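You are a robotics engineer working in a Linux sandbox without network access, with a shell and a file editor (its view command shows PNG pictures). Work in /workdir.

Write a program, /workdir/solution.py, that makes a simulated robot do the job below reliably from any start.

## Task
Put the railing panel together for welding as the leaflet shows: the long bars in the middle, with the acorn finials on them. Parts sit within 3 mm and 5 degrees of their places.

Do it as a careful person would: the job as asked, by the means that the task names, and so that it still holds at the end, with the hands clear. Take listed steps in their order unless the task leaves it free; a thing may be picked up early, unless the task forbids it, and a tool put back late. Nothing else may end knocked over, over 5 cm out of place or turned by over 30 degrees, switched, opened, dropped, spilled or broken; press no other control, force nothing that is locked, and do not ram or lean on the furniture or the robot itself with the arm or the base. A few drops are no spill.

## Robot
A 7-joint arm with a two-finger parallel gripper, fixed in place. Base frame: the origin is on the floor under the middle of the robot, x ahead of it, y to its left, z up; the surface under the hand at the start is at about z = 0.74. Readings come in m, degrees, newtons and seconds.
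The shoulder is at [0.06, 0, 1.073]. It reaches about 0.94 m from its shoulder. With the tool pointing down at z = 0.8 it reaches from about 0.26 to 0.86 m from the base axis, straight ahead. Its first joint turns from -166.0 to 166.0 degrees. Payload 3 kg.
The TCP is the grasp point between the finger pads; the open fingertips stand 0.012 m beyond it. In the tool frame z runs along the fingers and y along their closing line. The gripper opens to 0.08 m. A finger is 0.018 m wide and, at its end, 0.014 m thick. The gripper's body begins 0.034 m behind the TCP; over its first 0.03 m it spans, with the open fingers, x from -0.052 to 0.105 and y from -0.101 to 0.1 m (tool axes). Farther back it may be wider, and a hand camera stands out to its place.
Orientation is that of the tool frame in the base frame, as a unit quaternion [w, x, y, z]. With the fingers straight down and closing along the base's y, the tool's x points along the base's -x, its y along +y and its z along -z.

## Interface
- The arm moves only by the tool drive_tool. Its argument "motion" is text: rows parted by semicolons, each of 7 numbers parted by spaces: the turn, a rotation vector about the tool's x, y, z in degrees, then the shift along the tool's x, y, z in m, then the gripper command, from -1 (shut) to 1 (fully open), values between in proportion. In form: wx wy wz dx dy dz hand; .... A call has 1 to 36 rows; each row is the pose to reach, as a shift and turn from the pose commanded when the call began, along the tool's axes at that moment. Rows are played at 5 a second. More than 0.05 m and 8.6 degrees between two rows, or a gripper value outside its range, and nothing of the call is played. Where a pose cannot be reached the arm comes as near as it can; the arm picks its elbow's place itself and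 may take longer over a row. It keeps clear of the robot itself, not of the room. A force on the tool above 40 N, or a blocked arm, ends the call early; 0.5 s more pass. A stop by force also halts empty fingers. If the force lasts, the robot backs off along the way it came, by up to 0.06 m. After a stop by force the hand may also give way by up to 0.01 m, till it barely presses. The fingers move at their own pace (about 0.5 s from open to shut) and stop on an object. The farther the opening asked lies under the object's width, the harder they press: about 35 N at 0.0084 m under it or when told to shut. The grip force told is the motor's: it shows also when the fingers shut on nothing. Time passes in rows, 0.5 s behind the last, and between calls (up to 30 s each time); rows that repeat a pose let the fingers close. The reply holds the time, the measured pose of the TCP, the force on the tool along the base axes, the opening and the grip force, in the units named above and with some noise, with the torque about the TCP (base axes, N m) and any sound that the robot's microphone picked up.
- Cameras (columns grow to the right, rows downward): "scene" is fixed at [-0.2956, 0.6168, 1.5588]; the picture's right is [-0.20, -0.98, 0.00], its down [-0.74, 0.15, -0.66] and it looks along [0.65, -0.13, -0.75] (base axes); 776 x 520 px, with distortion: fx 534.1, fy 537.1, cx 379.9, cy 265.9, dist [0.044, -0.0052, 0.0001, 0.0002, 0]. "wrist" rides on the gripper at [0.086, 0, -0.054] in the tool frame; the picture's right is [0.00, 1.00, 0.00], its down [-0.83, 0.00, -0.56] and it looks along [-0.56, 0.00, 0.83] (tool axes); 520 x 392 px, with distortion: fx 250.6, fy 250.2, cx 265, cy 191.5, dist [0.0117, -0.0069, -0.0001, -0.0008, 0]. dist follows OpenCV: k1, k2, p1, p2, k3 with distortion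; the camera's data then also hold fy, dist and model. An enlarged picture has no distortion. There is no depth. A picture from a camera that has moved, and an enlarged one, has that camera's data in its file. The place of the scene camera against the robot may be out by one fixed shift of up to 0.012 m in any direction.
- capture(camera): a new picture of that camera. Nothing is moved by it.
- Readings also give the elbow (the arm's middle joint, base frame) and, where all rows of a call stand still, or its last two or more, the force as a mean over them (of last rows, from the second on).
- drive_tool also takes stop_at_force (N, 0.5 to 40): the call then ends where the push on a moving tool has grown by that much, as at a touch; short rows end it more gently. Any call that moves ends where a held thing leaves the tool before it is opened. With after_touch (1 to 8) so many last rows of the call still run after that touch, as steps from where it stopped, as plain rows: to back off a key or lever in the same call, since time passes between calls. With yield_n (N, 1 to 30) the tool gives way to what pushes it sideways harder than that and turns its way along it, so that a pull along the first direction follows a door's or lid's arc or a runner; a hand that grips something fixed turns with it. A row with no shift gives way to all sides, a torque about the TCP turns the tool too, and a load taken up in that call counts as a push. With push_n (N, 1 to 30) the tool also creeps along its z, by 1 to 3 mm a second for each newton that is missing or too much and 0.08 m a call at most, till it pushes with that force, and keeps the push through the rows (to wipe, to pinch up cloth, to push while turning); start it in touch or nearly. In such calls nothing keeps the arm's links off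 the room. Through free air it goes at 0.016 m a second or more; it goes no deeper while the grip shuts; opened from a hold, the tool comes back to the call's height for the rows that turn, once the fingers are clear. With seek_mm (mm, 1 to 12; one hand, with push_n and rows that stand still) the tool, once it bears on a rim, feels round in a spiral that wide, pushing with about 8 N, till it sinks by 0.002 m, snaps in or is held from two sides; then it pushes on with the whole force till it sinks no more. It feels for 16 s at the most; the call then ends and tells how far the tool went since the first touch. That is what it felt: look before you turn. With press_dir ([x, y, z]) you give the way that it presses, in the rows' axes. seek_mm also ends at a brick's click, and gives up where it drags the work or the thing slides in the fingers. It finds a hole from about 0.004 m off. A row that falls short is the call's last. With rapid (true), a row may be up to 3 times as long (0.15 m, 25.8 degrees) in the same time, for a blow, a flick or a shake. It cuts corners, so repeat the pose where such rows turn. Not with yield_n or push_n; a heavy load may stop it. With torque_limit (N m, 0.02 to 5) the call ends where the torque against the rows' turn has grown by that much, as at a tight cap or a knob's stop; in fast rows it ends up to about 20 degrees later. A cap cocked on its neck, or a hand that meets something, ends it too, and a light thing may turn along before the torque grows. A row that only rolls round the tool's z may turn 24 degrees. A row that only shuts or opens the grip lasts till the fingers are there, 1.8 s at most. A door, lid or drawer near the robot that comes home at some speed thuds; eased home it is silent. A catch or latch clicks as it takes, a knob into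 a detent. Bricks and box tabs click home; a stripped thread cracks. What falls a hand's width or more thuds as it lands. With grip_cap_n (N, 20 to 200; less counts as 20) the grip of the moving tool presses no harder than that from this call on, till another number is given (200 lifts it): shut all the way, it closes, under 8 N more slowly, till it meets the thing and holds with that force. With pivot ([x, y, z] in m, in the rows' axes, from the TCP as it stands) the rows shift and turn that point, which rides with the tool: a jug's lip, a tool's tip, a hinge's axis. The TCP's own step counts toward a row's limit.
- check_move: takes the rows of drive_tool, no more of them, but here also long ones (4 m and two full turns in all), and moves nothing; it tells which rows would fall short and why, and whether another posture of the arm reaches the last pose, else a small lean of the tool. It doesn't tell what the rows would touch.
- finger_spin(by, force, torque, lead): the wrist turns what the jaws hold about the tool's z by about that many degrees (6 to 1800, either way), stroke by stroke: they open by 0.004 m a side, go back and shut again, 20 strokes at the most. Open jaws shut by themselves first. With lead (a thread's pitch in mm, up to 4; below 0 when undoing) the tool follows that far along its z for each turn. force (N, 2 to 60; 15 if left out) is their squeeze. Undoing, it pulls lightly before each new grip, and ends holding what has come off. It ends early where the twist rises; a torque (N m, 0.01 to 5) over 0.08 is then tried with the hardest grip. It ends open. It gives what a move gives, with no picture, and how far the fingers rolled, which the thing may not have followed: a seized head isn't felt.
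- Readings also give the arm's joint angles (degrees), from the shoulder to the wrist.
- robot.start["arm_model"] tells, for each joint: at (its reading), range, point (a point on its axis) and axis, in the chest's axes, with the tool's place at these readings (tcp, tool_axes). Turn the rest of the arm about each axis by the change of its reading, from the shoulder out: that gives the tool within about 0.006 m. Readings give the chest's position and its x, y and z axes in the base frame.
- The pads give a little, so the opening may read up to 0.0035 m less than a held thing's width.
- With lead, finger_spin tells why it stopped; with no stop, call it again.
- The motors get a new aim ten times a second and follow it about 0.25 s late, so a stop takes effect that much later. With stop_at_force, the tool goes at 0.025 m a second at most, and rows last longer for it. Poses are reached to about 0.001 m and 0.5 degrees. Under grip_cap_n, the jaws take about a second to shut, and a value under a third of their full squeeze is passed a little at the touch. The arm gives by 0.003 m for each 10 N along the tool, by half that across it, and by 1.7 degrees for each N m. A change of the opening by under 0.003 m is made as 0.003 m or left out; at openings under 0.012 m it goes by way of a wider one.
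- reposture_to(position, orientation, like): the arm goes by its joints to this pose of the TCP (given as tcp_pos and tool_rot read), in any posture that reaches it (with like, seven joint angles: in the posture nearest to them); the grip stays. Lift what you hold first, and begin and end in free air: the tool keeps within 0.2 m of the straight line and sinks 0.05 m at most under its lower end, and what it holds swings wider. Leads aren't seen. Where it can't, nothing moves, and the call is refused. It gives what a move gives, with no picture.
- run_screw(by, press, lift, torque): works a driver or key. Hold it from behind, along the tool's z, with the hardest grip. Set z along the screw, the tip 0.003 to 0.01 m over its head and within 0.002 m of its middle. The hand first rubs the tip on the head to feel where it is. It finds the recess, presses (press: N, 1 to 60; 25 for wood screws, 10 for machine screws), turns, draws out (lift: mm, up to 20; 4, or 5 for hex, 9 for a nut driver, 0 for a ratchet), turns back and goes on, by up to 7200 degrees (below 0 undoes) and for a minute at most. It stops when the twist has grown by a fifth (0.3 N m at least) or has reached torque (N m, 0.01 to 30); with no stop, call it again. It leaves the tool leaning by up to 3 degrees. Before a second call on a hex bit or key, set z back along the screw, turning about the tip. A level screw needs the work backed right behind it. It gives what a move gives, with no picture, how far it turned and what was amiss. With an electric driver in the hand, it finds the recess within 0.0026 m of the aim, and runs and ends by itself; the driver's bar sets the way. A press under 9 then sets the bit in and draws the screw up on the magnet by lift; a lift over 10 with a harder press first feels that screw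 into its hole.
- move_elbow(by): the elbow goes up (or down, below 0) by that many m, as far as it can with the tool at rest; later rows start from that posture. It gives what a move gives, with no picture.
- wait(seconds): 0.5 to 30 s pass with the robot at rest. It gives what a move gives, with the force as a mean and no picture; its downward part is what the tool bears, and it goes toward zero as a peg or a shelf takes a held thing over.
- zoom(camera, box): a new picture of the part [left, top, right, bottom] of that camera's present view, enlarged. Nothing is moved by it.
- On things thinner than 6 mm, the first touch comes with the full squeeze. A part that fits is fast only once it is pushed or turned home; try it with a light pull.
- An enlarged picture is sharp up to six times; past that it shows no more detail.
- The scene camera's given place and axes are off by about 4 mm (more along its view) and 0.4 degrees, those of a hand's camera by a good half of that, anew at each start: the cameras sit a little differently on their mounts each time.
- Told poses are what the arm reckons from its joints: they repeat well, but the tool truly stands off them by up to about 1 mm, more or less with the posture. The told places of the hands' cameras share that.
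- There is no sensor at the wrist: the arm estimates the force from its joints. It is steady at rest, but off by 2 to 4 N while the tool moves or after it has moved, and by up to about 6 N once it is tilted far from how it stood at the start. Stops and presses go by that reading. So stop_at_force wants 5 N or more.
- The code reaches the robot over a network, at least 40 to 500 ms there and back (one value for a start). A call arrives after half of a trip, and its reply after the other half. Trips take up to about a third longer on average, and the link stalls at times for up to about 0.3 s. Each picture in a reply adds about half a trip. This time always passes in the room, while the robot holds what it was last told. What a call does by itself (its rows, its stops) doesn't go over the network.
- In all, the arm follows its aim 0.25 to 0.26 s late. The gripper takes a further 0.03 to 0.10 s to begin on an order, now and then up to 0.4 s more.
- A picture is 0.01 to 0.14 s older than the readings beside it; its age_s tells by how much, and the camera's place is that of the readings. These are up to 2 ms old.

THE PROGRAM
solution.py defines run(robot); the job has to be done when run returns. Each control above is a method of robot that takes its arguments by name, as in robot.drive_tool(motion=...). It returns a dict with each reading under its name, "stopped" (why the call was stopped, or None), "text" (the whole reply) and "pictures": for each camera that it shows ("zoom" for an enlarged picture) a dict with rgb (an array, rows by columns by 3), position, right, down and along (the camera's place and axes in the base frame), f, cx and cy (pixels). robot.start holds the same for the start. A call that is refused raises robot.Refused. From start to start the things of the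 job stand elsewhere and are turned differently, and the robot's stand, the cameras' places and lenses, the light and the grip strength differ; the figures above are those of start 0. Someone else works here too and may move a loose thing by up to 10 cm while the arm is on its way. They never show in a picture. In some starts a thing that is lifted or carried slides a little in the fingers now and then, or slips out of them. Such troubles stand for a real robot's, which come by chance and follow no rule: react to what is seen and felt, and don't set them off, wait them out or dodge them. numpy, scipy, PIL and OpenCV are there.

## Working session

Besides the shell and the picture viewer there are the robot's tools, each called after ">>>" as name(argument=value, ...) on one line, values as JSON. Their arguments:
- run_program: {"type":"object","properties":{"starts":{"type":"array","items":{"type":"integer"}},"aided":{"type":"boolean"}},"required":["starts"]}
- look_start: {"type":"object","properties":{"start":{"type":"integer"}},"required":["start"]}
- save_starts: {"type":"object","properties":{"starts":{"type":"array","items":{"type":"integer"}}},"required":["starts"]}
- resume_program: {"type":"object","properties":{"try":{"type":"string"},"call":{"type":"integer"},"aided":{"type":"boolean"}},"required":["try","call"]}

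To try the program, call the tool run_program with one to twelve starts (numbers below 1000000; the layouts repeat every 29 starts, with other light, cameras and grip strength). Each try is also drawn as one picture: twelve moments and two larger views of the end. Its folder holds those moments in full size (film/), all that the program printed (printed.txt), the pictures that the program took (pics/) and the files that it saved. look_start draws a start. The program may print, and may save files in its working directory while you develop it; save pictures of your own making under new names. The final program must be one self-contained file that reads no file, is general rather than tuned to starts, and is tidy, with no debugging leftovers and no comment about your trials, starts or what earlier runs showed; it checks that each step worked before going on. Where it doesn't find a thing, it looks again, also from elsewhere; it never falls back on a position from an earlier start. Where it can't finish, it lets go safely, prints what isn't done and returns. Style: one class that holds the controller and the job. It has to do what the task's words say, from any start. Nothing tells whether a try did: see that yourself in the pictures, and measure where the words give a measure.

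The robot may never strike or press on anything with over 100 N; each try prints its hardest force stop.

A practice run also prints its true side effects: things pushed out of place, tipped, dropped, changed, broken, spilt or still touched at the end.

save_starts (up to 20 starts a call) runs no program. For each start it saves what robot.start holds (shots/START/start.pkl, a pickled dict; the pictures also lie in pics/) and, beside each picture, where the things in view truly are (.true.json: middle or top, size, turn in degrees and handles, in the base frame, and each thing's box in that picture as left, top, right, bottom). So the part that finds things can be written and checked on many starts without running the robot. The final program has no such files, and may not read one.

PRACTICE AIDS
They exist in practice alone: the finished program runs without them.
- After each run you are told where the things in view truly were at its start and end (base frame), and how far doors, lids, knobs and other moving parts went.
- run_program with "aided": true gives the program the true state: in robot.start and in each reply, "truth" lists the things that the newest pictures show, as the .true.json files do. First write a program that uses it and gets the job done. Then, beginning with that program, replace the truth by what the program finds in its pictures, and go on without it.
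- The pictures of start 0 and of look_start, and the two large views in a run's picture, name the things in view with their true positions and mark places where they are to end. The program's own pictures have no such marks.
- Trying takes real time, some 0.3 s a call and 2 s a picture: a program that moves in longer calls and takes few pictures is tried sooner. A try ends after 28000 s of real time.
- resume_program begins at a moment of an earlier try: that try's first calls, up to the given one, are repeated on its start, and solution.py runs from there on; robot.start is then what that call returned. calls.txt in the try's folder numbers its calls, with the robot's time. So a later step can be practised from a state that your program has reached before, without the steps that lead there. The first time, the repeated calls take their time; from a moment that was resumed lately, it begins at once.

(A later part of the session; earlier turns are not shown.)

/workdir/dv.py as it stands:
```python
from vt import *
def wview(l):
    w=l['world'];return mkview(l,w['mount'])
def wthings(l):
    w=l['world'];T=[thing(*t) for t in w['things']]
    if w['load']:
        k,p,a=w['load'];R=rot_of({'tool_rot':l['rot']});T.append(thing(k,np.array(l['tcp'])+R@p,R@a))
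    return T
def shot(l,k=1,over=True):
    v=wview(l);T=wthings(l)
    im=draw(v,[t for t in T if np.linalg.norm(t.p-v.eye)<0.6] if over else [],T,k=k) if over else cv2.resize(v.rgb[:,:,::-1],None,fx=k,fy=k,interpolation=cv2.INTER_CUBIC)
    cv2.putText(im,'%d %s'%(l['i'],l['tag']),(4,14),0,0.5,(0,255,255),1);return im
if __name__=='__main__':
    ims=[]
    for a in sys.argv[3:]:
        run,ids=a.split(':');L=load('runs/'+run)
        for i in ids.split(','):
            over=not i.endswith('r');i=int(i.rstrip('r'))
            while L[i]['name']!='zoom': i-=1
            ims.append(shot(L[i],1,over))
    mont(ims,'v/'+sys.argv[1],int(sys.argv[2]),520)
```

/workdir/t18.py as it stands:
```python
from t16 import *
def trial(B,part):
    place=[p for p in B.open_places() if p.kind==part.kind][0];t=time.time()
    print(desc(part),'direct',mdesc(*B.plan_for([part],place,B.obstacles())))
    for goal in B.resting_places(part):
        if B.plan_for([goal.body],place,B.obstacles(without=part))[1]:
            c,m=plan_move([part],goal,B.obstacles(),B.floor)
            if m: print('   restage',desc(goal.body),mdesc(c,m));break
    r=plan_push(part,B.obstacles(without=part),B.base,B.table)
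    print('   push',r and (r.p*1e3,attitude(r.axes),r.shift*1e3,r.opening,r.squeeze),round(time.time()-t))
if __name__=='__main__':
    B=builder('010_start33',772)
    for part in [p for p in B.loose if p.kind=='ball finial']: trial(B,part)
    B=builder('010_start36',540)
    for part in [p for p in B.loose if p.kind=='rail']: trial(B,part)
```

```bash
cd /workdir && wc -l src/*.py && cat t46.py && cat t16.py
```

```text
    50 src/body.py
     3 src/cam14.py
   334 src/detect.py
    29 src/drops.py
    53 src/exp1.py
    51 src/exp1b.py
    21 src/exp2.py
    41 src/exp3.py
    26 src/exp4.py
   104 src/geo.py
   647 src/main.py
   249 src/plan.py
    22 src/rec.py
   140 src/shapes.py
    60 src/tail.py
   233 src/vision.py
  2063 total
from t22 import *
from t18 import trial
B=builder('019_start26',430)
for part in [p for p in B.loose if p.kind=='rail']: trial(B,part)
L=load('runs/019_start26')
ids=[i for i,l in enumerate(L) if l['tag']=='find_lying' and l['name']=='zoom']
mont([mapimg(B)[100:500,100:620],*(shot(L[i]) for i in ids[:4] if L[i]['tcp'][0]>.7)][:3],'v/a.png',3,520)
from dv import *
exec(open('/workdir/src/main.py').read())
def builder(run,i):
    L=load('runs/'+run)
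    while 'world' not in L[i]: i+=1
    w=L[i]['world'];B=object.__new__(PanelBuilder);T=[thing(*t) for t in w['things']]
    B.floor=w['floor'];B.mount=w['mount'];B.load=None;B.p=np.array(L[i]['tcp']);B.axes=rot_of({'tool_rot':L[i]['rot']});B.setbacks=0
    B.base=[t for t in T if t.kind=='base'][0];B.fixtures=[t for t in T if t.kind in('leaflet','tray','rack','unknown')]
    B.placed=[s for s in SLOTS if any(t.kind==s.kind and np.linalg.norm(t.p-B.seat(s).p)<1e-5 for t in T)]
    B.loose=[t for t in T if t.kind in HOLDS and not any(np.linalg.norm(t.p-B.seat(s).p)<1e-5 for s in B.placed)]
    V=[wview(l) for l in L[:14] if l['name']=='zoom' and l['tag']=='sweep'];B.table=find_table(V,B.floor);find_leaflet(V,B.table);B.L=L
    return B
def desc(b): return '%s %s z%s h%.0f'%(b.kind,np.round(b.p*1e3,1),np.round(b.axes[:,2],2).tolist(),heading_of(b.axes[:,0]))
def mdesc(c,m): return (round(c,1),m and ('pick',attitude(m.pick[1]).round(),'grip',(m.grip.p*1e3).round(1),'rel',attitude(m.release.axes).round(),m.release.margin,round(m.release.rise*1e3)))
if __name__=='__main__':
    B=builder('010_start33',772);place=B.open_places()[0]
    for part in [p for p in B.loose if p.kind=='ball finial']:
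        print(desc(part));oth=B.obstacles(without=part);pts=tops(oth)
        print([(round(attitude(g.axes)[1]),round(plan_pick(part,g,pts,B.floor,40)[0],1)) for g in HOLDS[part.kind] if abs(g.p[2])<.1 and plan_pick(part,g,pts,B.floor,40)[1]])
        for goal in B.resting_places(part):
            t=time.time();print('  ',desc(goal.body),mdesc(*plan_move(part,goal,oth,B.floor)),mdesc(*B.plan_for(goal.body,place,oth)),round(time.time()-t,1))
```

```bash
cd /workdir && cat src/plan.py
```

```text
def slot(kind, x, foot, guides=(), fall=0.0, care=400):
    """A place in the panel: along the base, and the height of the part's underside.

    With it go the bars that guide the part, how far it may slide down them by itself, and what each metre of that costs."""
    axes = ON_EDGE if kind == "ring" else np.eye(3)
    centre = np.array([x, 0, foot + np.abs(axes[2]) @ SHAPES[kind].half])
    return Record(kind=kind, centre=centre, axes=axes, guides=guides, fall=fall, care=care,
                  entry=max((BAR_TOPS[k] for k in guides), default=BASE_TOP) - foot)


BASE_TOP, BAR_FOOT = 0.036, 0.008
BARS = ["short bar", "long bar", "long bar", "short bar"]
BAR_TOPS = [BAR_FOOT + 2 * SHAPES[kind].half[2] for kind in BARS]
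OVER_BASE = loose_shape([box([-0.13, -0.018, BASE_TOP], [0.13, 0.018, 0.25])])
SLOTS = [*(slot(BARS[k], HOLES[k], BAR_FOOT) for k in (1, 2, 0, 3)),
         *(slot("sleeve", HOLES[k], BASE_TOP, [k], 0.066, 150) for k in range(4)),
         slot("rail", 0, 0.061, range(4), 0.076, 250),
         *(slot("ring", HOLES[k] + PITCH / 2, 0.076, [k, k + 1], 0.018) for k in (1, 0, 2)),
         slot("rail", 0, 0.124, range(4), 0.022),
         *(slot("ball finial", HOLES[k], BAR_TOPS[k] - 0.015, [k]) for k in (0, 3)),
         *(slot("acorn finial", HOLES[k], BAR_TOPS[k] - 0.015, [k]) for k in (1, 2))]


def hold(p, axes, width, cost):
    """A way to hold a part: the tool's pose in the part's axes."""
    return Record(p=np.array(p, float), axes=axes, width=width, cost=cost)


def leaning_holds(heights, width, leans, backs, cost=0.0):
    """Holds across a part's axis: (height on the axis, cost) pairs, leans of the tool, and distances kept short of the axis."""
    return [hold(UP * z - back * pointing(0, lean)[:, 2], pointing(0, lean), width, cost + extra + abs(lean) / 15 + back / 0.005)
            for (z, extra), lean, back in itertools.product(heights, leans, backs)]


def face_hold(height, width, cost, along=0.0, lean=0):
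    """A hold by the faces of a part that stands on its edge, at a height over its middle."""
    return hold([along, height, 0], ON_EDGE.T @ pointing(0, lean), width, cost)


def least_height(axes, opening):
    """How far over the table the TCP must stay for the hand to clear it."""
    return max(0.0025 - lowest(np.zeros(3), axes, finger_boxes(opening, opening)), 0.003 - lowest(np.zeros(3), axes, PALM))


def lying_holds(kind, station, width):
    """Holds for a round part on its side, with the hand low and leaning: across it at a station on its axis, or by its ends."""
    rest, holds = lying(kind, 0), []
    for heading, at, span in ((0, station, width), (180, station, width), (90, 0, 2 * rest.shape.half[2])):
        for pitch in (0, 25, 40, 50, 55):
            axes = pointing(heading, pitch)
            p = at * rest.axes[:, 2] * [1, 1, 0] + (least_height(axes, span) + 0.0005 - rest.p[2]) * (UP - level(heading) / 3)
            holds.append(hold(p @ rest.axes, rest.axes.T @ axes, span, 8 + pitch / 20))
    return holds


LEANS = (0, 15, -15, 30, -30, 45, -45, -60, 90)
HOLDS = {
    "long bar": leaning_holds([(0.076, 0)], 0.016, LEANS[:-1], (0, 0.013)) + leaning_holds([(0, 0)], 0.016, [90], [0.007]),
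    "short bar": leaning_holds([(0.062, 0)], 0.016, LEANS[:-1], (0, 0.013)) + leaning_holds([(0, 0)], 0.016, [90], [0.007]),
    "sleeve": leaning_holds([(0.004, 0)], 0.025, (*LEANS, 54), (0, 0.003, 0.007)) + lying_holds("sleeve", 0, 0.025),
    "ball finial": leaning_holds([(-0.0055, 0), (-0.012, 0.1)], 0.024, LEANS, (0, 0.003, 0.007)) + lying_holds("ball finial", -0.012, 0.024),
    "acorn finial": leaning_holds([(-0.0065, 0), (-0.013, 0.1)], 0.024, LEANS, (0, 0.003, 0.007)) + lying_holds("acorn finial", -0.013, 0.024),
    "rail": [hold([x, 0, z], pointing(0, lean), 0.03, abs(lean) / 10 + abs(x) / 0.01 + extra)
             for x in (0, -0.033, 0.033) for lean in (0, 15, -15, 30, -30) for z, extra in ((0.0072, 0), (0.01, 2.5))]
            + [face_hold(0.017, 0.015, abs(lean) / 10 + abs(x) / 0.01, x, lean) for x in (0, -0.033, 0.033) for lean in (0, 20, -20)],
    "ring": [*(face_hold(height, 0.02, cost + 50 * abs(x), x) for height, cost in ((0.021, 0), (0.0265, 4), (0.03, 7)) for x in (0, -0.013, 0.013)),
             hold([-0.003, 0, 0.013], pointing(0, 57), 0.048, 5),
             *leaning_holds([(0, 0)], 0.048, (0, 30, 45, 60, 90, -60, -45, -30), [0.008], 1)],
}
# Turns about the vertical and about the tool's x that the closing fingers make good, with their costs.
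SKEWS = [(turn(UP * np.radians(yaw)), turn([np.radians(roll), 0, 0]), cost)
         for yaw, roll, cost in ((0, 0, 0), (0, 7, 5), (0, -7, 5), (18, 0, 6.5), (-18, 0, 6.5), (0, 13, 7.5), (0, -13, 7.5))]
# Margins that the hand keeps from other things, with their costs.
MARGINS = ((0.012, 0.0), (0.006, 1.0), (0.003, 2.5), (0.0015, 4.0))
# How much wider than a part the fingers open for it, as a rule and in a tight spot.
GAPE, TIGHT_GAPE = 0.016, 0.007


def alike(body):
    """All the attitudes in which a part is the same as in its own."""
    step = {"rail": 180, "ring": 5}.get(body.kind, 15)
    ends = [np.eye(3)] if "finial" in body.kind else [np.eye(3), np.diag([1.0, -1.0, -1.0])]
    return [body.axes @ turn(UP * np.radians(a)) @ end for a in range(0, 360, step) for end in ends]


def strain(p, axes):
    """How awkward a tool pose is for the arm; infinite if it is out of reach."""
    if axes[2, 2] > -0.45 or abs(axes[2, 1]) > 0.62:
        return np.inf
    arm, tilt = posture(p, axes), angle_between(axes[:, 2], -UP)
    spin = max(abs(arm.spin), abs(wrap(attitude(axes)[0] - bearing(p) - 225)))
    if not (0.27 < arm.stretch < 0.709 and spin < 156 and 14 < arm.bend < 135 and arm.twist < 100 and radius_of(arm.wrist) > 0.19):
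        return np.inf
    return (max(arm.stretch - 0.69, 0) / 0.015 + max(spin - 110, 0) / 60 + max(30 - arm.bend, 0) / 10 + arm.twist / 90
            + tilt / 25 + (tilt / 35) ** 2 + 10 * abs(axes[2, 1]))


def rise_needed(p, axes, openings, margin, points, floor):
    """How far the hand and arm must rise from a pose to keep a margin from the points and to clear the table."""
    fingers, palm = finger_boxes(*openings, margin), grown(PALM, margin)
    frames = [(p, axes, np.vstack([fingers, palm])), *arm_frames(p, axes, margin + 0.004)]
    return max(-headroom(frames, points), floor + least_height(axes, openings[1]) - p[2])


def clear_of(part, p, axes, opening):
    """Whether the hand can go straight up from a part without touching it."""
    return headroom([(p, axes, np.vstack([finger_boxes(opening, opening), grown(PALM, 0.002)]))], tops([part])) >= 0


def cheapest(options, judge, limit):
    """The best of (cost, option) pairs below a limit, where judging one gives (further cost, result)."""
    best = (limit, None)
    for cost, option in sorted(options, key=lambda pair: pair[0]):
        if cost >= best[0]:
            break
        extra, result = judge(option, best[0] - cost)
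        if cost + extra < best[0]:
            best = (cost + extra, result)
    return best if best[1] else (np.inf, None)


def plan_pick(part, grip, points, floor, limit):
    """The best tool pose and opening with which to take a part with a hold."""
    upright = part.shape.solids[0].round and abs(part.axes[2, 2]) > 0.9
    poses = [(extra, (part.p + axes @ grip.p, yaw @ axes @ grip.axes @ roll)) for axes in alike(part) if abs((axes @ grip.axes)[2, 1]) < 0.15
             for yaw, roll, extra in (SKEWS[:1] if upright else SKEWS) if extra < limit]

    def judge(pose, _):
        for gape, (margin, cost) in zip((GAPE, GAPE, GAPE, TIGHT_GAPE), MARGINS):
            opening = grip.width + gape
            if rise_needed(*pose, (opening, opening), margin, points, floor) <= 0:
                return (cost * GAPE / gape, (*pose, opening)) if clear_of(part, *pose, opening) else (np.inf, None)
        return np.inf, None

    return cheapest([(extra + strain(*pose), pose) for extra, pose in poses], judge, limit)


def plan_release(goal, grip, points, floor, limit, now=None):
    """The best tool pose, coming from the axes `now`, at which a held part is at its goal; with the height at which to let go."""
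    poses = [(goal.body.p + axes @ grip.p, axes @ grip.axes) for axes in alike(goal.body)]
    openings = (grip.width, grip.width + GAPE)

    def judge(pose, _):
        best = (np.inf, None)
        for margin, cost in reversed(MARGINS):
            rise = max(rise_needed(*pose, openings, margin, points, floor), 0)
            if rise > goal.fall + 1e-6:
                break
            if cost + rise * goal.care < best[0]:
                best = (cost + rise * goal.care, Record(p=pose[0], axes=pose[1], margin=margin, rise=rise))
        return best if best[1] and clear_of(goal.body, *pose, openings[1]) else (np.inf, None)

    return cheapest([(strain(p, axes) + (0 if now is None else turn_between(now, axes) / 200), (p, axes))
                     for p, axes in poses if abs(axes[2, 1]) < 0.07 or goal.body.kind == "rail"], judge, limit)


def plan_move(parts, goal, bodies, floor):
    """The best way to take one of some like parts, from among all the bodies, and bring it to a goal; with its cost."""
    def around(p, without):
        return tops([body for body in neighbours(p, bodies, 0.4) if body is not without])

    near_goal, near_parts = around(goal.body.p, parts[0] if len(parts) == 1 else None), [around(part.p, part) for part in parts]

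    def judge(grip, limit):
        release_cost, release = plan_release(goal, grip, near_goal, floor, limit)
        best = (np.inf, None)
        for part, points in zip(parts, near_parts) if release else ():
            cost, pick = plan_pick(part, grip, points, floor, min(limit, best[0]) - release_cost)
            if pick:
                best = (cost + release_cost, Record(part=part, grip=grip, pick=pick, release=release))
        return best

    return cheapest([(grip.cost, grip) for grip in HOLDS[parts[0].kind]], judge, 60)


def centre_line(body):
    return body.p + np.outer(np.linspace(-1, 1, 7), long_axis(body) * body.shape.half.max())


def comfort(body, points, base, table):
    """The least free room around a part on the table, and how well it lies there for the hand."""
    line = centre_line(body)
    rooms = np.minimum(np.linalg.norm(points[:, :2] - line[:, None, :2], axis=2).min(axis=1), table_inset(table, line))
    ease = np.minimum(rooms, 0.09).mean() + 0.5 * min(distance(base, body.p), 0.2) - max(abs(radius_of(body.p) - 0.57) - 0.15, 0)
    return rooms.min(), ease


def slides(part, others, base, table):
    """For each heading, the free slide that brings a part to where it lies best: heading, length and gain."""
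    points = tops(neighbours(part.p, others, 0.5))
    present = comfort(part, points, base, table)[1]
    least_inset = min(table_inset(table, centre_line(part)).min() - 0.006, 0.03)
    for way in np.arange(0, 360, 22.5) + heading_of(long_axis(part)):
        gains = []
        for length in np.arange(0.02, 0.21, 0.02):
            body = moved(part, part.p + length * level(way))
            if clashes(body, others) or table_inset(table, centre_line(body)).min() < least_inset:
                break
            gains.append((length, comfort(body, points, base, table)[1] - present - 0.15 * length))
        for length, gain in best_of(gains):
            yield way, length, gain


def shoves(part, own, way, base, floor):
    """Ways to set the fingertips behind a part, to push it along a heading."""
    ahead, long = level(way), part.shape.half.max() > 0.05
    slant = abs(ahead @ long_axis(part))
    if long and 0.2 < slant < 0.95:
        return
    broadside = long and slant < 0.5
    rear = part.p + ahead * ((own - part.p) @ ahead).min()
    headings = np.append(way + np.arange(0, 360, 90), heading_of(base.axes[:, 1]) + np.array([0, 180]))
    for heading, pitch in itertools.product(headings, (0, 20, -20, 40, 52)):
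        axes, opening = pointing(heading, pitch), 0.05 * (broadside and abs(ahead @ level(heading)) > 0.99)
        tips = finger_boxes(opening, opening)[::len(FINGER), CORNERS, range(3)].reshape(-1, 3) @ axes.T
        p = rear - ahead * ((tips @ ahead).max() + 0.008)
        p[2] = floor + 0.003 - tips[:, 2].min()
        yield Record(p=p, axes=axes, opening=opening, squeeze=opening, run_up=0.008, worth=0.0)


def drags(part, own):
    """Ways to take a long part between the fingertips, anywhere along it, to draw it over the table."""
    along = long_axis(part)
    if part.shape.half.max() < 0.05 or abs(along[2]) > 0.3:
        return
    opening = np.ptp(own @ level(heading_of(along) + 90)) + TIGHT_GAPE
    for station, about, pitch, depth in itertools.product(np.linspace(-0.9, 0.9, 7), (0, 180), (0, 25, -25), (0.004, 0.001)):
        axes = pointing(heading_of(along) + about, pitch)
        p = part.p + along * station * part.shape.half.max() - UP * (depth + lowest(np.zeros(3), axes, FINGER))
        yield Record(p=p, axes=axes, opening=opening, squeeze=0.0, run_up=0.0, worth=0.01 + depth - 0.005 * abs(station))


def plan_push(part, others, base, table):
    """The best way to slide a part over the table to where it lies better."""
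    points, own, pushes = tops(neighbours(part.p, others, 0.5)), tops([part]), []
    for way, length, gain in slides(part, others, base, table):
        for push in itertools.chain(shoves(part, own, way, base, table.z), drags(part, own)):
            push.shift = level(way) * (length + push.run_up)
            if gain > 0.005:
                pushes.append((max(strain(push.p, push.axes), strain(push.p + push.shift, push.axes)) - 200 * (gain + push.worth), push))

    def judge(push, _):
        stations = [(0, np.vstack([points, own])), *((t, points) for t in np.linspace(0.125, 1, 8))]
        free = all(rise_needed(push.p + t * push.shift, push.axes, (push.opening,) * 2, 0.002, near, table.z) <= 0 for t, near in stations)
        return (0, push) if free else (np.inf, None)

    return cheapest(pushes, judge, 40)[1]
```

```bash
cd /workdir && cat src/main.py | sed -n 1,330p
```

```text
class Setback(Exception):
    """A step did not work, and the table has to be looked over before the next attempt."""


class PanelBuilder:
    """Drives the arm and builds the railing panel."""

    TABLE_HEIGHT = 0.74
    SMALL_PARTS = ("sleeve", "ring", "ball finial", "acorn finial")
    # Where successive attempts at a place aim: mm along and across the panel.
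    AIMS = ((0, 0), (0, 0), (0, 1.2), (0, -1.2), (1.2, 0), (-1.2, 0))

    def __init__(self, robot):
        self.robot = robot
        self.read(robot.start)
        self.aim, self.opening = (self.p, self.axes), 0.08
        camera = robot.start["pictures"]["wrist"]
        self.lens = Record(eye=(camera["position"] - self.p) @ self.axes, f=camera["f"], centre=np.array([camera["cx"], camera["cy"]]),
                           axes=self.axes.T @ np.column_stack([camera[name] for name in ("right", "down", "along")]),
                           size=np.array(camera["rgb"].shape[1::-1]))
        self.mount, self.floor = np.zeros(6), self.TABLE_HEIGHT
        self.table = self.base = self.load = None
        self.fixtures, self.loose, self.placed = [], [], []
        self.surveys = self.setbacks = 0
        self.mishap = self.p

    # Moving

    def read(self, reply):
        w, x, y, z = reply["tool_rot"]
        self.p, self.axes = np.array(reply["tcp_pos"]), Rotation.from_quat([x, y, z, w]).as_matrix()
        self.width, self.elbow, self.joints = reply["width"], np.array(reply["elbow"]), reply["joint angles"]

    def play(self, poses, step=0.04, **options):
        """Goes through poses in steps of at most the given length; false if a force ended that early."""
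        rows, (p, axes) = [], self.aim
        for next_p, next_axes in poses:
            rotation = turn_vector(axes.T @ next_axes)
            count = int(max(np.linalg.norm(next_p - p) / step, turn_between(axes, next_axes) / 8.2)) + 1
            rows += [(p + (next_p - p) * t, axes @ turn(rotation * t)) for t in np.arange(1, count + 1) / count]
            p, axes = next_p, next_axes
        while rows:
            p, axes = self.aim
            count = 1
            while count < min(len(rows), 36) and turn_between(axes, rows[count][1]) < 165:
                count += 1
            batch, rows = rows[:count], rows[count:]
            numbers = [[*np.degrees(turn_vector(axes.T @ a)), *((q - p) @ axes), self.opening / 0.04 - 1] for q, a in batch]
            reply = self.robot.drive_tool(motion="; ".join(" ".join(f"{n:.5f}" for n in row) for row in numbers), **options)
            self.read(reply)
            astray = np.linalg.norm(self.p - batch[-1][0]) > 0.012 or turn_between(self.axes, batch[-1][1]) > 4
            self.aim = (self.p, self.axes) if reply["stopped"] or astray else batch[-1]
            if self.load and (self.width < 0.008 or "left the tool" in str(reply["stopped"])):
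                kind, self.load, self.mishap = self.load.kind, None, self.p
                raise Setback(f"the {kind} slipped out of the fingers")
            if reply["stopped"] or astray:
                return False
        return True

    def go(self, *poses, step=0.04):
        """Goes through poses in free air and comes to rest at the last, where the reckoned aim is trued by the readings."""
        if not self.play([*poses, poses[-1]], step):
            raise Setback("the arm was stopped on its way")
        p, axes = self.aim
        self.aim = (p + 0.25 * (self.p - p), turn(0.25 * turn_vector(self.axes @ axes.T)) @ axes)

    def feel(self, p, axes, force):
        """Creeps straight down to a pose from over it; false if it met something before."""
        if self.play([(np.append(p[:2], self.aim[0][2] - 0.001), axes), (p, axes)], 0.005, stop_at_force=force):
            return True
        self.aim = (np.append(p[:2], self.p[2]), axes)
        return False

    def rise(self, height):
        self.go((self.aim[0] + height * UP, self.aim[1]), step=0.012)

    def set_opening(self, opening):
        self.opening = min(opening, 0.08)
        self.play([self.aim])

    def safe_height(self, p, axes, points):
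        """The least height at which the arm, and what it holds, pass well over everything at a place."""
        margin, widest = 0.02, max(self.width, self.opening)
        frames = [(p, axes, np.vstack([finger_boxes(-2 * margin, widest + 2 * margin, margin) + [[0], [1]] * UP * 0.012, grown(PALM, margin)]))]
        if self.load:
            half = self.load.shape.half
            frames.append((p + axes @ self.load.p, axes @ self.load.axes, grown(np.array([[-half, half]]), margin)))
        over_table = self.floor + 0.035 - min(lowest(*frame) for frame in frames)
        return p[2] + max(over_table, -headroom(frames + arm_frames(p, axes, margin), points))

    def fly(self, p, axes):
        """Rises, swings round the robot over all that is in the way, and ends at a pose or as far above it as is safe."""
        ends = [self.aim, (p, axes)]
        places = np.array([[bearing(q), radius_of(q)] for q, _ in ends])
        attitudes = np.array([attitude(a) for _, a in ends])
        attitudes[:, 0] = places[:, 0] + 225 + wrap(attitudes[:, 0] - places[:, 0] - 225)
        if abs(attitudes[1, 0] - attitudes[0, 0]) > 40:
            attitudes = np.array([attitudes[0], attitudes[0] * [1, 0, 0], attitudes[1] * [1, 0, 0], attitudes[1]])
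        turned = np.append(0, np.cumsum(np.linalg.norm(np.diff(attitudes, axis=0), axis=1) + 1e-3))
        length = np.hypot(np.radians(places[1, 0] - places[0, 0]) * places[:, 1].max(), places[1, 1] - places[0, 1])
        points, route, needs = tops(self.obstacles()), [], []
        for t in np.linspace(0, 1, int(max(length / 0.03, turned[-1] / 7.5)) + 2):
            lean = pointing(*(np.interp(t * turned[-1], turned, column) for column in attitudes.T))
            q = polar(*(places[0] + t * (places[1] - places[0])), self.aim[0][2] + t * (p[2] - self.aim[0][2]))
            if 0 < t < 1:
                q = within_reach(np.append(q[:2], min(self.aim[0][2], p[2])) if self.load else q, lean)
            route.append((q, lean))
            needs.append(max(self.safe_height(q, lean, points), q[2]))
        needs = ndimage.maximum_filter1d(needs, 3)
        heights = np.minimum(np.maximum.accumulate(needs), np.maximum.accumulate(needs[::-1])[::-1])
        self.go(*[(np.append(q[:2], z), lean) for (q, lean), z in zip(route[:1] + route, [heights[0], *heights])])
        if self.elbow[2] < posture(self.p, self.axes).elbow[2] - 0.02:
            self.read(self.robot.move_elbow(by=0.2))

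    def travel(self, p, axes):
        """Flies over a pose whose way down is known to be free, and sinks to it."""
        self.fly(p, axes)
        if self.p[2] > p[2] + 0.003:
            self.go((p, axes), step=0.025)

    def withdraw(self):
        """Goes to a place high over the table."""
        self.fly(polar(bearing(self.p), 0.54, self.floor + 0.34), pointing(bearing(self.p) + 225))

    def unwind(self):
        """Brings the first and third joints back to their middle once they have drifted far against each other."""
        if abs(self.joints[2]) > 55:
            self.withdraw()
            x, y, z, w = Rotation.from_matrix(self.axes).as_quat()
            like = [bearing(self.p), self.joints[1] * np.cos(np.radians(self.joints[2])), 0.0, *self.joints[3:]]
            with contextlib.suppress(self.robot.Refused):
                self.read(self.robot.reposture_to(position=self.p.tolist(), orientation=[w, x, y, z], like=like))
                self.aim = (self.p, self.axes)

    # What is known

    def seat(self, place):
        """The part as it sits at a place in the panel."""
        return thing(place.kind, self.base.p + self.base.axes @ place.centre, self.base.axes @ place.axes)

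    def panel(self):
        return [self.base, *map(self.seat, self.placed)] if self.base else []

    def obstacles(self, without=None):
        return self.fixtures + self.panel() + [part for part in self.loose if part is not without]

    def held(self):
        """A list of the held part, where it is now; empty if there is none."""
        return [moved(self.load, self.p + self.axes @ self.load.p, self.axes @ self.load.axes)] if self.load else []

    def open_places(self):
        """The places that are still to be filled, in the leaflet's order."""
        return [place for place in SLOTS if not any(place is other for other in self.placed)]

    def missing(self, kind):
        """How many parts of a kind are neither in the panel, nor in the hand, nor known to lie about."""
        return sum(place.kind == kind for place in SLOTS) - sum(body.kind == kind for body in self.placed + self.loose + self.held())

    # Seeing

    def look(self, target=None, radius=0.0):
        """A wrist picture: the whole view, or enlarged to a radius around a target."""
        size = self.lens.size
        centre, half = size / 2, size / 2
        if target is not None:
            pixel, depth = project(self.lens, (target - self.p) @ self.axes)
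            half = half * np.clip(radius * self.lens.f / depth / half[1], 1 / 6, 1)
            centre = np.clip(pixel, half, size - half)
        reply = self.robot.zoom(camera="wrist", box=[int(round(n)) for n in (*(centre - half), *(centre + half))])
        return wrist_view(reply["pictures"]["zoom"], self.mount, self.p, self.axes, self.width, self.held())

    def sweep(self):
        """Pictures of the whole table from above, taken from other places each time."""
        radius, offset = ((0.58, 0), (0.66, 11), (0.6, -6), (0.7, 5))[self.surveys % 4]
        self.surveys += 1
        first, views = bearing(self.base.p if self.base else self.p) + offset, []
        for way, rows in ((-1, slice(0, 50)), (1, slice(60, 170))):
            for angle in first + 22 * way * np.arange(way > 0, 6):
                if abs(angle) > 120:
                    break
                self.unwind()
                self.fly(polar(angle, radius, self.floor + 0.33), pointing(angle + 270, 22))
                views.append(self.look())
                if (blueness(views[-1])[rows] > 0.3).mean() < 0.2:
                    break
        return views

    def examine(self, p, radius=0.07, across=None):
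        """Two enlarged pictures of a place from above; from the two sides of a block, if one is given."""
        heading = bearing(p) + 270
        if across:
            heading = bearing(p) + 245 + wrap(heading_of(across.axes[:, 1]) - bearing(p) - 245, 180)
        axes, views = pointing(heading, 22), []
        for ahead, aside in ((0.01, 0.03), (-0.13, -0.03)):
            q = p + ahead * level(heading) + aside * (-1) ** self.surveys * level(heading + 90)
            self.fly(within_reach(polar(bearing(q), max(radius_of(q), 0.36), max(self.floor + 0.22, p[2] + 0.14)), axes), axes)
            views.append(self.look(p, radius))
        return views

    def find_base(self, views):
        """Finds the table, the leaflet and the base."""
        self.table = find_table(views, self.floor)
        self.fixtures = find_leaflet(views, self.table) + [body for body in self.fixtures if body.shape.tone == "wood"]
        if self.base and self.refit_base(best_views(views, self.base.p)):
            return
        found = find_block("base", views, self.table, self.fixtures)
        if not found:
            raise Setback("the base is not to be seen")
        self.base = found[0]

    def refit_base(self, views, search=True):
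        """Measures the base again where it was, and searches near there if need be; false if it is not found."""
        start = moved(self.base, np.append(self.base.p[:2], self.floor))
        base, share = fit(start, views, self.panel()[1:], [(d, 0.001) for d in FLAT] + [(UP, 0.0007)], [(UP, 0.12)], 0.005)
        if share < 0.6 and search:
            base, share = best_of([(base, share + 0.05), settle(start, views, self.panel()[1:], 0.008)])[0]
        if share > 0.5:
            self.base = base
        return share > 0.5

    def calibrate(self):
        """Finds how the wrist camera sits on its mount from pictures of the base in several attitudes."""
        views, middle = [], self.base.p + BASE_TOP * UP
        for heading, pitch in ((270, 30), (330, 0), (255, 0), (180, 0), (105, 0), (105, 30)):
            self.fly(middle + 0.21 * UP, pointing(bearing(middle) + heading, pitch))
            views.append(self.look(middle, 0.12))
        mount, base, share = calibrate(moved(self.base, np.append(self.base.p[:2], self.floor)), views)
        if share < 0.55:
            raise Setback("the base does not look the same from all sides")
        self.mount, self.base, self.floor = mount, base, base.p[2]

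    def find_bars(self, rack):
        """Notes the bars that stand in a rack."""
        others = [part for part in self.loose if not ("bar" in part.kind and part.axes[2, 2] > 0.9 and distance(rack, part.p) < 0.07)]
        self.loose = others + rack_bars(rack, "long bar")
        views = self.examine(rack.p + 0.14 * UP, 0.1, rack)
        self.loose = others
        self.loose += bars_in(rack, views, self.table, self.obstacles())

    def find_lying(self, kind, views):
        """Notes a rail or a bar that lies on the table, flat or propped on something; false if there is none."""
        rest, known = steady_rests(kind, self.floor)[0], self.obstacles()
        body, match, _ = spot_block(rest, views, self.table, known)
        if match < 0.3:
            return False
        close = self.examine(body.p, 0.17) + best_views(views, body.p, 2)
        clear = [telling(view, self.table, known) for view in close]
        flat = moved(body, np.append(body.p[:2], rest.p[2]))

        def rated(part, share, doubt=0.0):
            return part, share + overlap(part, close, self.table, clear) - doubt

        guesses = [body, rolled(flat, 90)] if kind == "rail" else [body]
        part, merit = best_of(rated(*refind(guess, close, known, 0.012)) for guess in guesses)[0]
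        if merit < 1.52:
            propped = find_propped(flat, close, known, (0, 0.012, 0.025, 0.04, 0.06, 0.08))
            part, merit = best_of([(part, merit), rated(*propped, 0.1)])[0]
        if found := merit + match > 1.6:
            self.loose.append(part)
        return found

    def study(self, p):
        """Looks closely at a place and notes the parts that are there; returns the pictures."""
        views = self.examine(p)
        for seed in places_near(p, 0.05, strange_places(views, self.table, self.obstacles())):
            if not taken(seed, self.obstacles()):
                bars = [kind for kind in BARS[:2] if self.missing(kind) > 0]
                part, merit = identify(seed, views, self.table, self.obstacles(), [*self.SMALL_PARTS, *bars])
                if merit > 0.52:
                    self.loose.append(part)
        return views

    def find_small_things(self, places):
        """Studies places in turn; what is seen there but is no part is noted as something to keep away from."""
        studies = []
        while places := [p for p in places if not taken(p, self.obstacles())]:
            nearest = min(places, key=lambda p: np.linalg.norm(p - self.p))
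            studies.append((nearest, self.study(nearest)))
            places = [p for p in places if np.linalg.norm(p - nearest) > 0.025]
        for p, views in studies:
            seeds = places_near(p, 0.05, strange_places(views, self.table, self.obstacles()))
            self.fixtures += [thing("unknown", seed) for seed in seeds]

    def search_ledges(self, kind):
        """Looks for a small part on top of the panel, the rack and the tray, around where the last part was lost."""
        known = [body for body in self.obstacles() if body.kind != "unknown"]
        seeds = sorted((p for p in ledges(known) if not taken(p, known)), key=lambda p: np.linalg.norm((p - self.mishap)[:2]))[:70]
        while seeds:
            middle, views = seeds[0], self.examine(seeds[0])
            part, merit = best_of(identify(p, views, self.table, known, [kind]) for p in seeds if np.linalg.norm(p - middle) < 0.05)[0]
            if merit > 0.58:
                self.fixtures = [body for body in self.fixtures if body.kind != "unknown" or distance(body, part.p) > 0.05]
                self.loose.append(part)
                return
            seeds = [p for p in seeds if np.linalg.norm(p - middle) >= 0.05]

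    def find_large_things(self, views):
        """Notes the tray, the rack, the bars and the rails, and keeps the parts that have stayed where they were."""
        before, self.loose = self.loose, []
        for kind in ("tray", "rack"):
            others = [body for body in self.fixtures if body.kind != kind]
            if found := find_block(kind, views, self.table, others + self.panel()):
                self.fixtures = others + found
        self.loose = [part for part in before if still_there(part, views, self.table, self.obstacles() + before)]
        for rack in [body for body in self.fixtures if body.kind == "rack"]:
            if self.missing("long bar") or self.missing("short bar"):
                self.find_bars(rack)
        for kind in ("rail", "long bar", "short bar"):
            while self.missing(kind) > 0 and self.find_lying(kind, views):
                pass

    def check_panel(self):
        """Looks whether the part that was under way has got to its place, and whether the rings and finials are still at theirs."""
        for place in self.open_places()[:1]:
            if self.missing(place.kind) > 0 and self.misfit(place)[0] < 3:
                self.placed.append(place)
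        for place in [place for place in self.placed if self.missing(place.kind) < 0]:
            if self.misfit(place)[0] > 3:
                self.placed = [other for other in self.placed if other is not place]

    def survey(self):
        """Looks over the whole table and notes where everything is."""
        views = self.sweep()
        self.find_base(views)
        if not self.mount.any():
            self.calibrate()
            for view in views:
                mount_view(view, self.mount)
```

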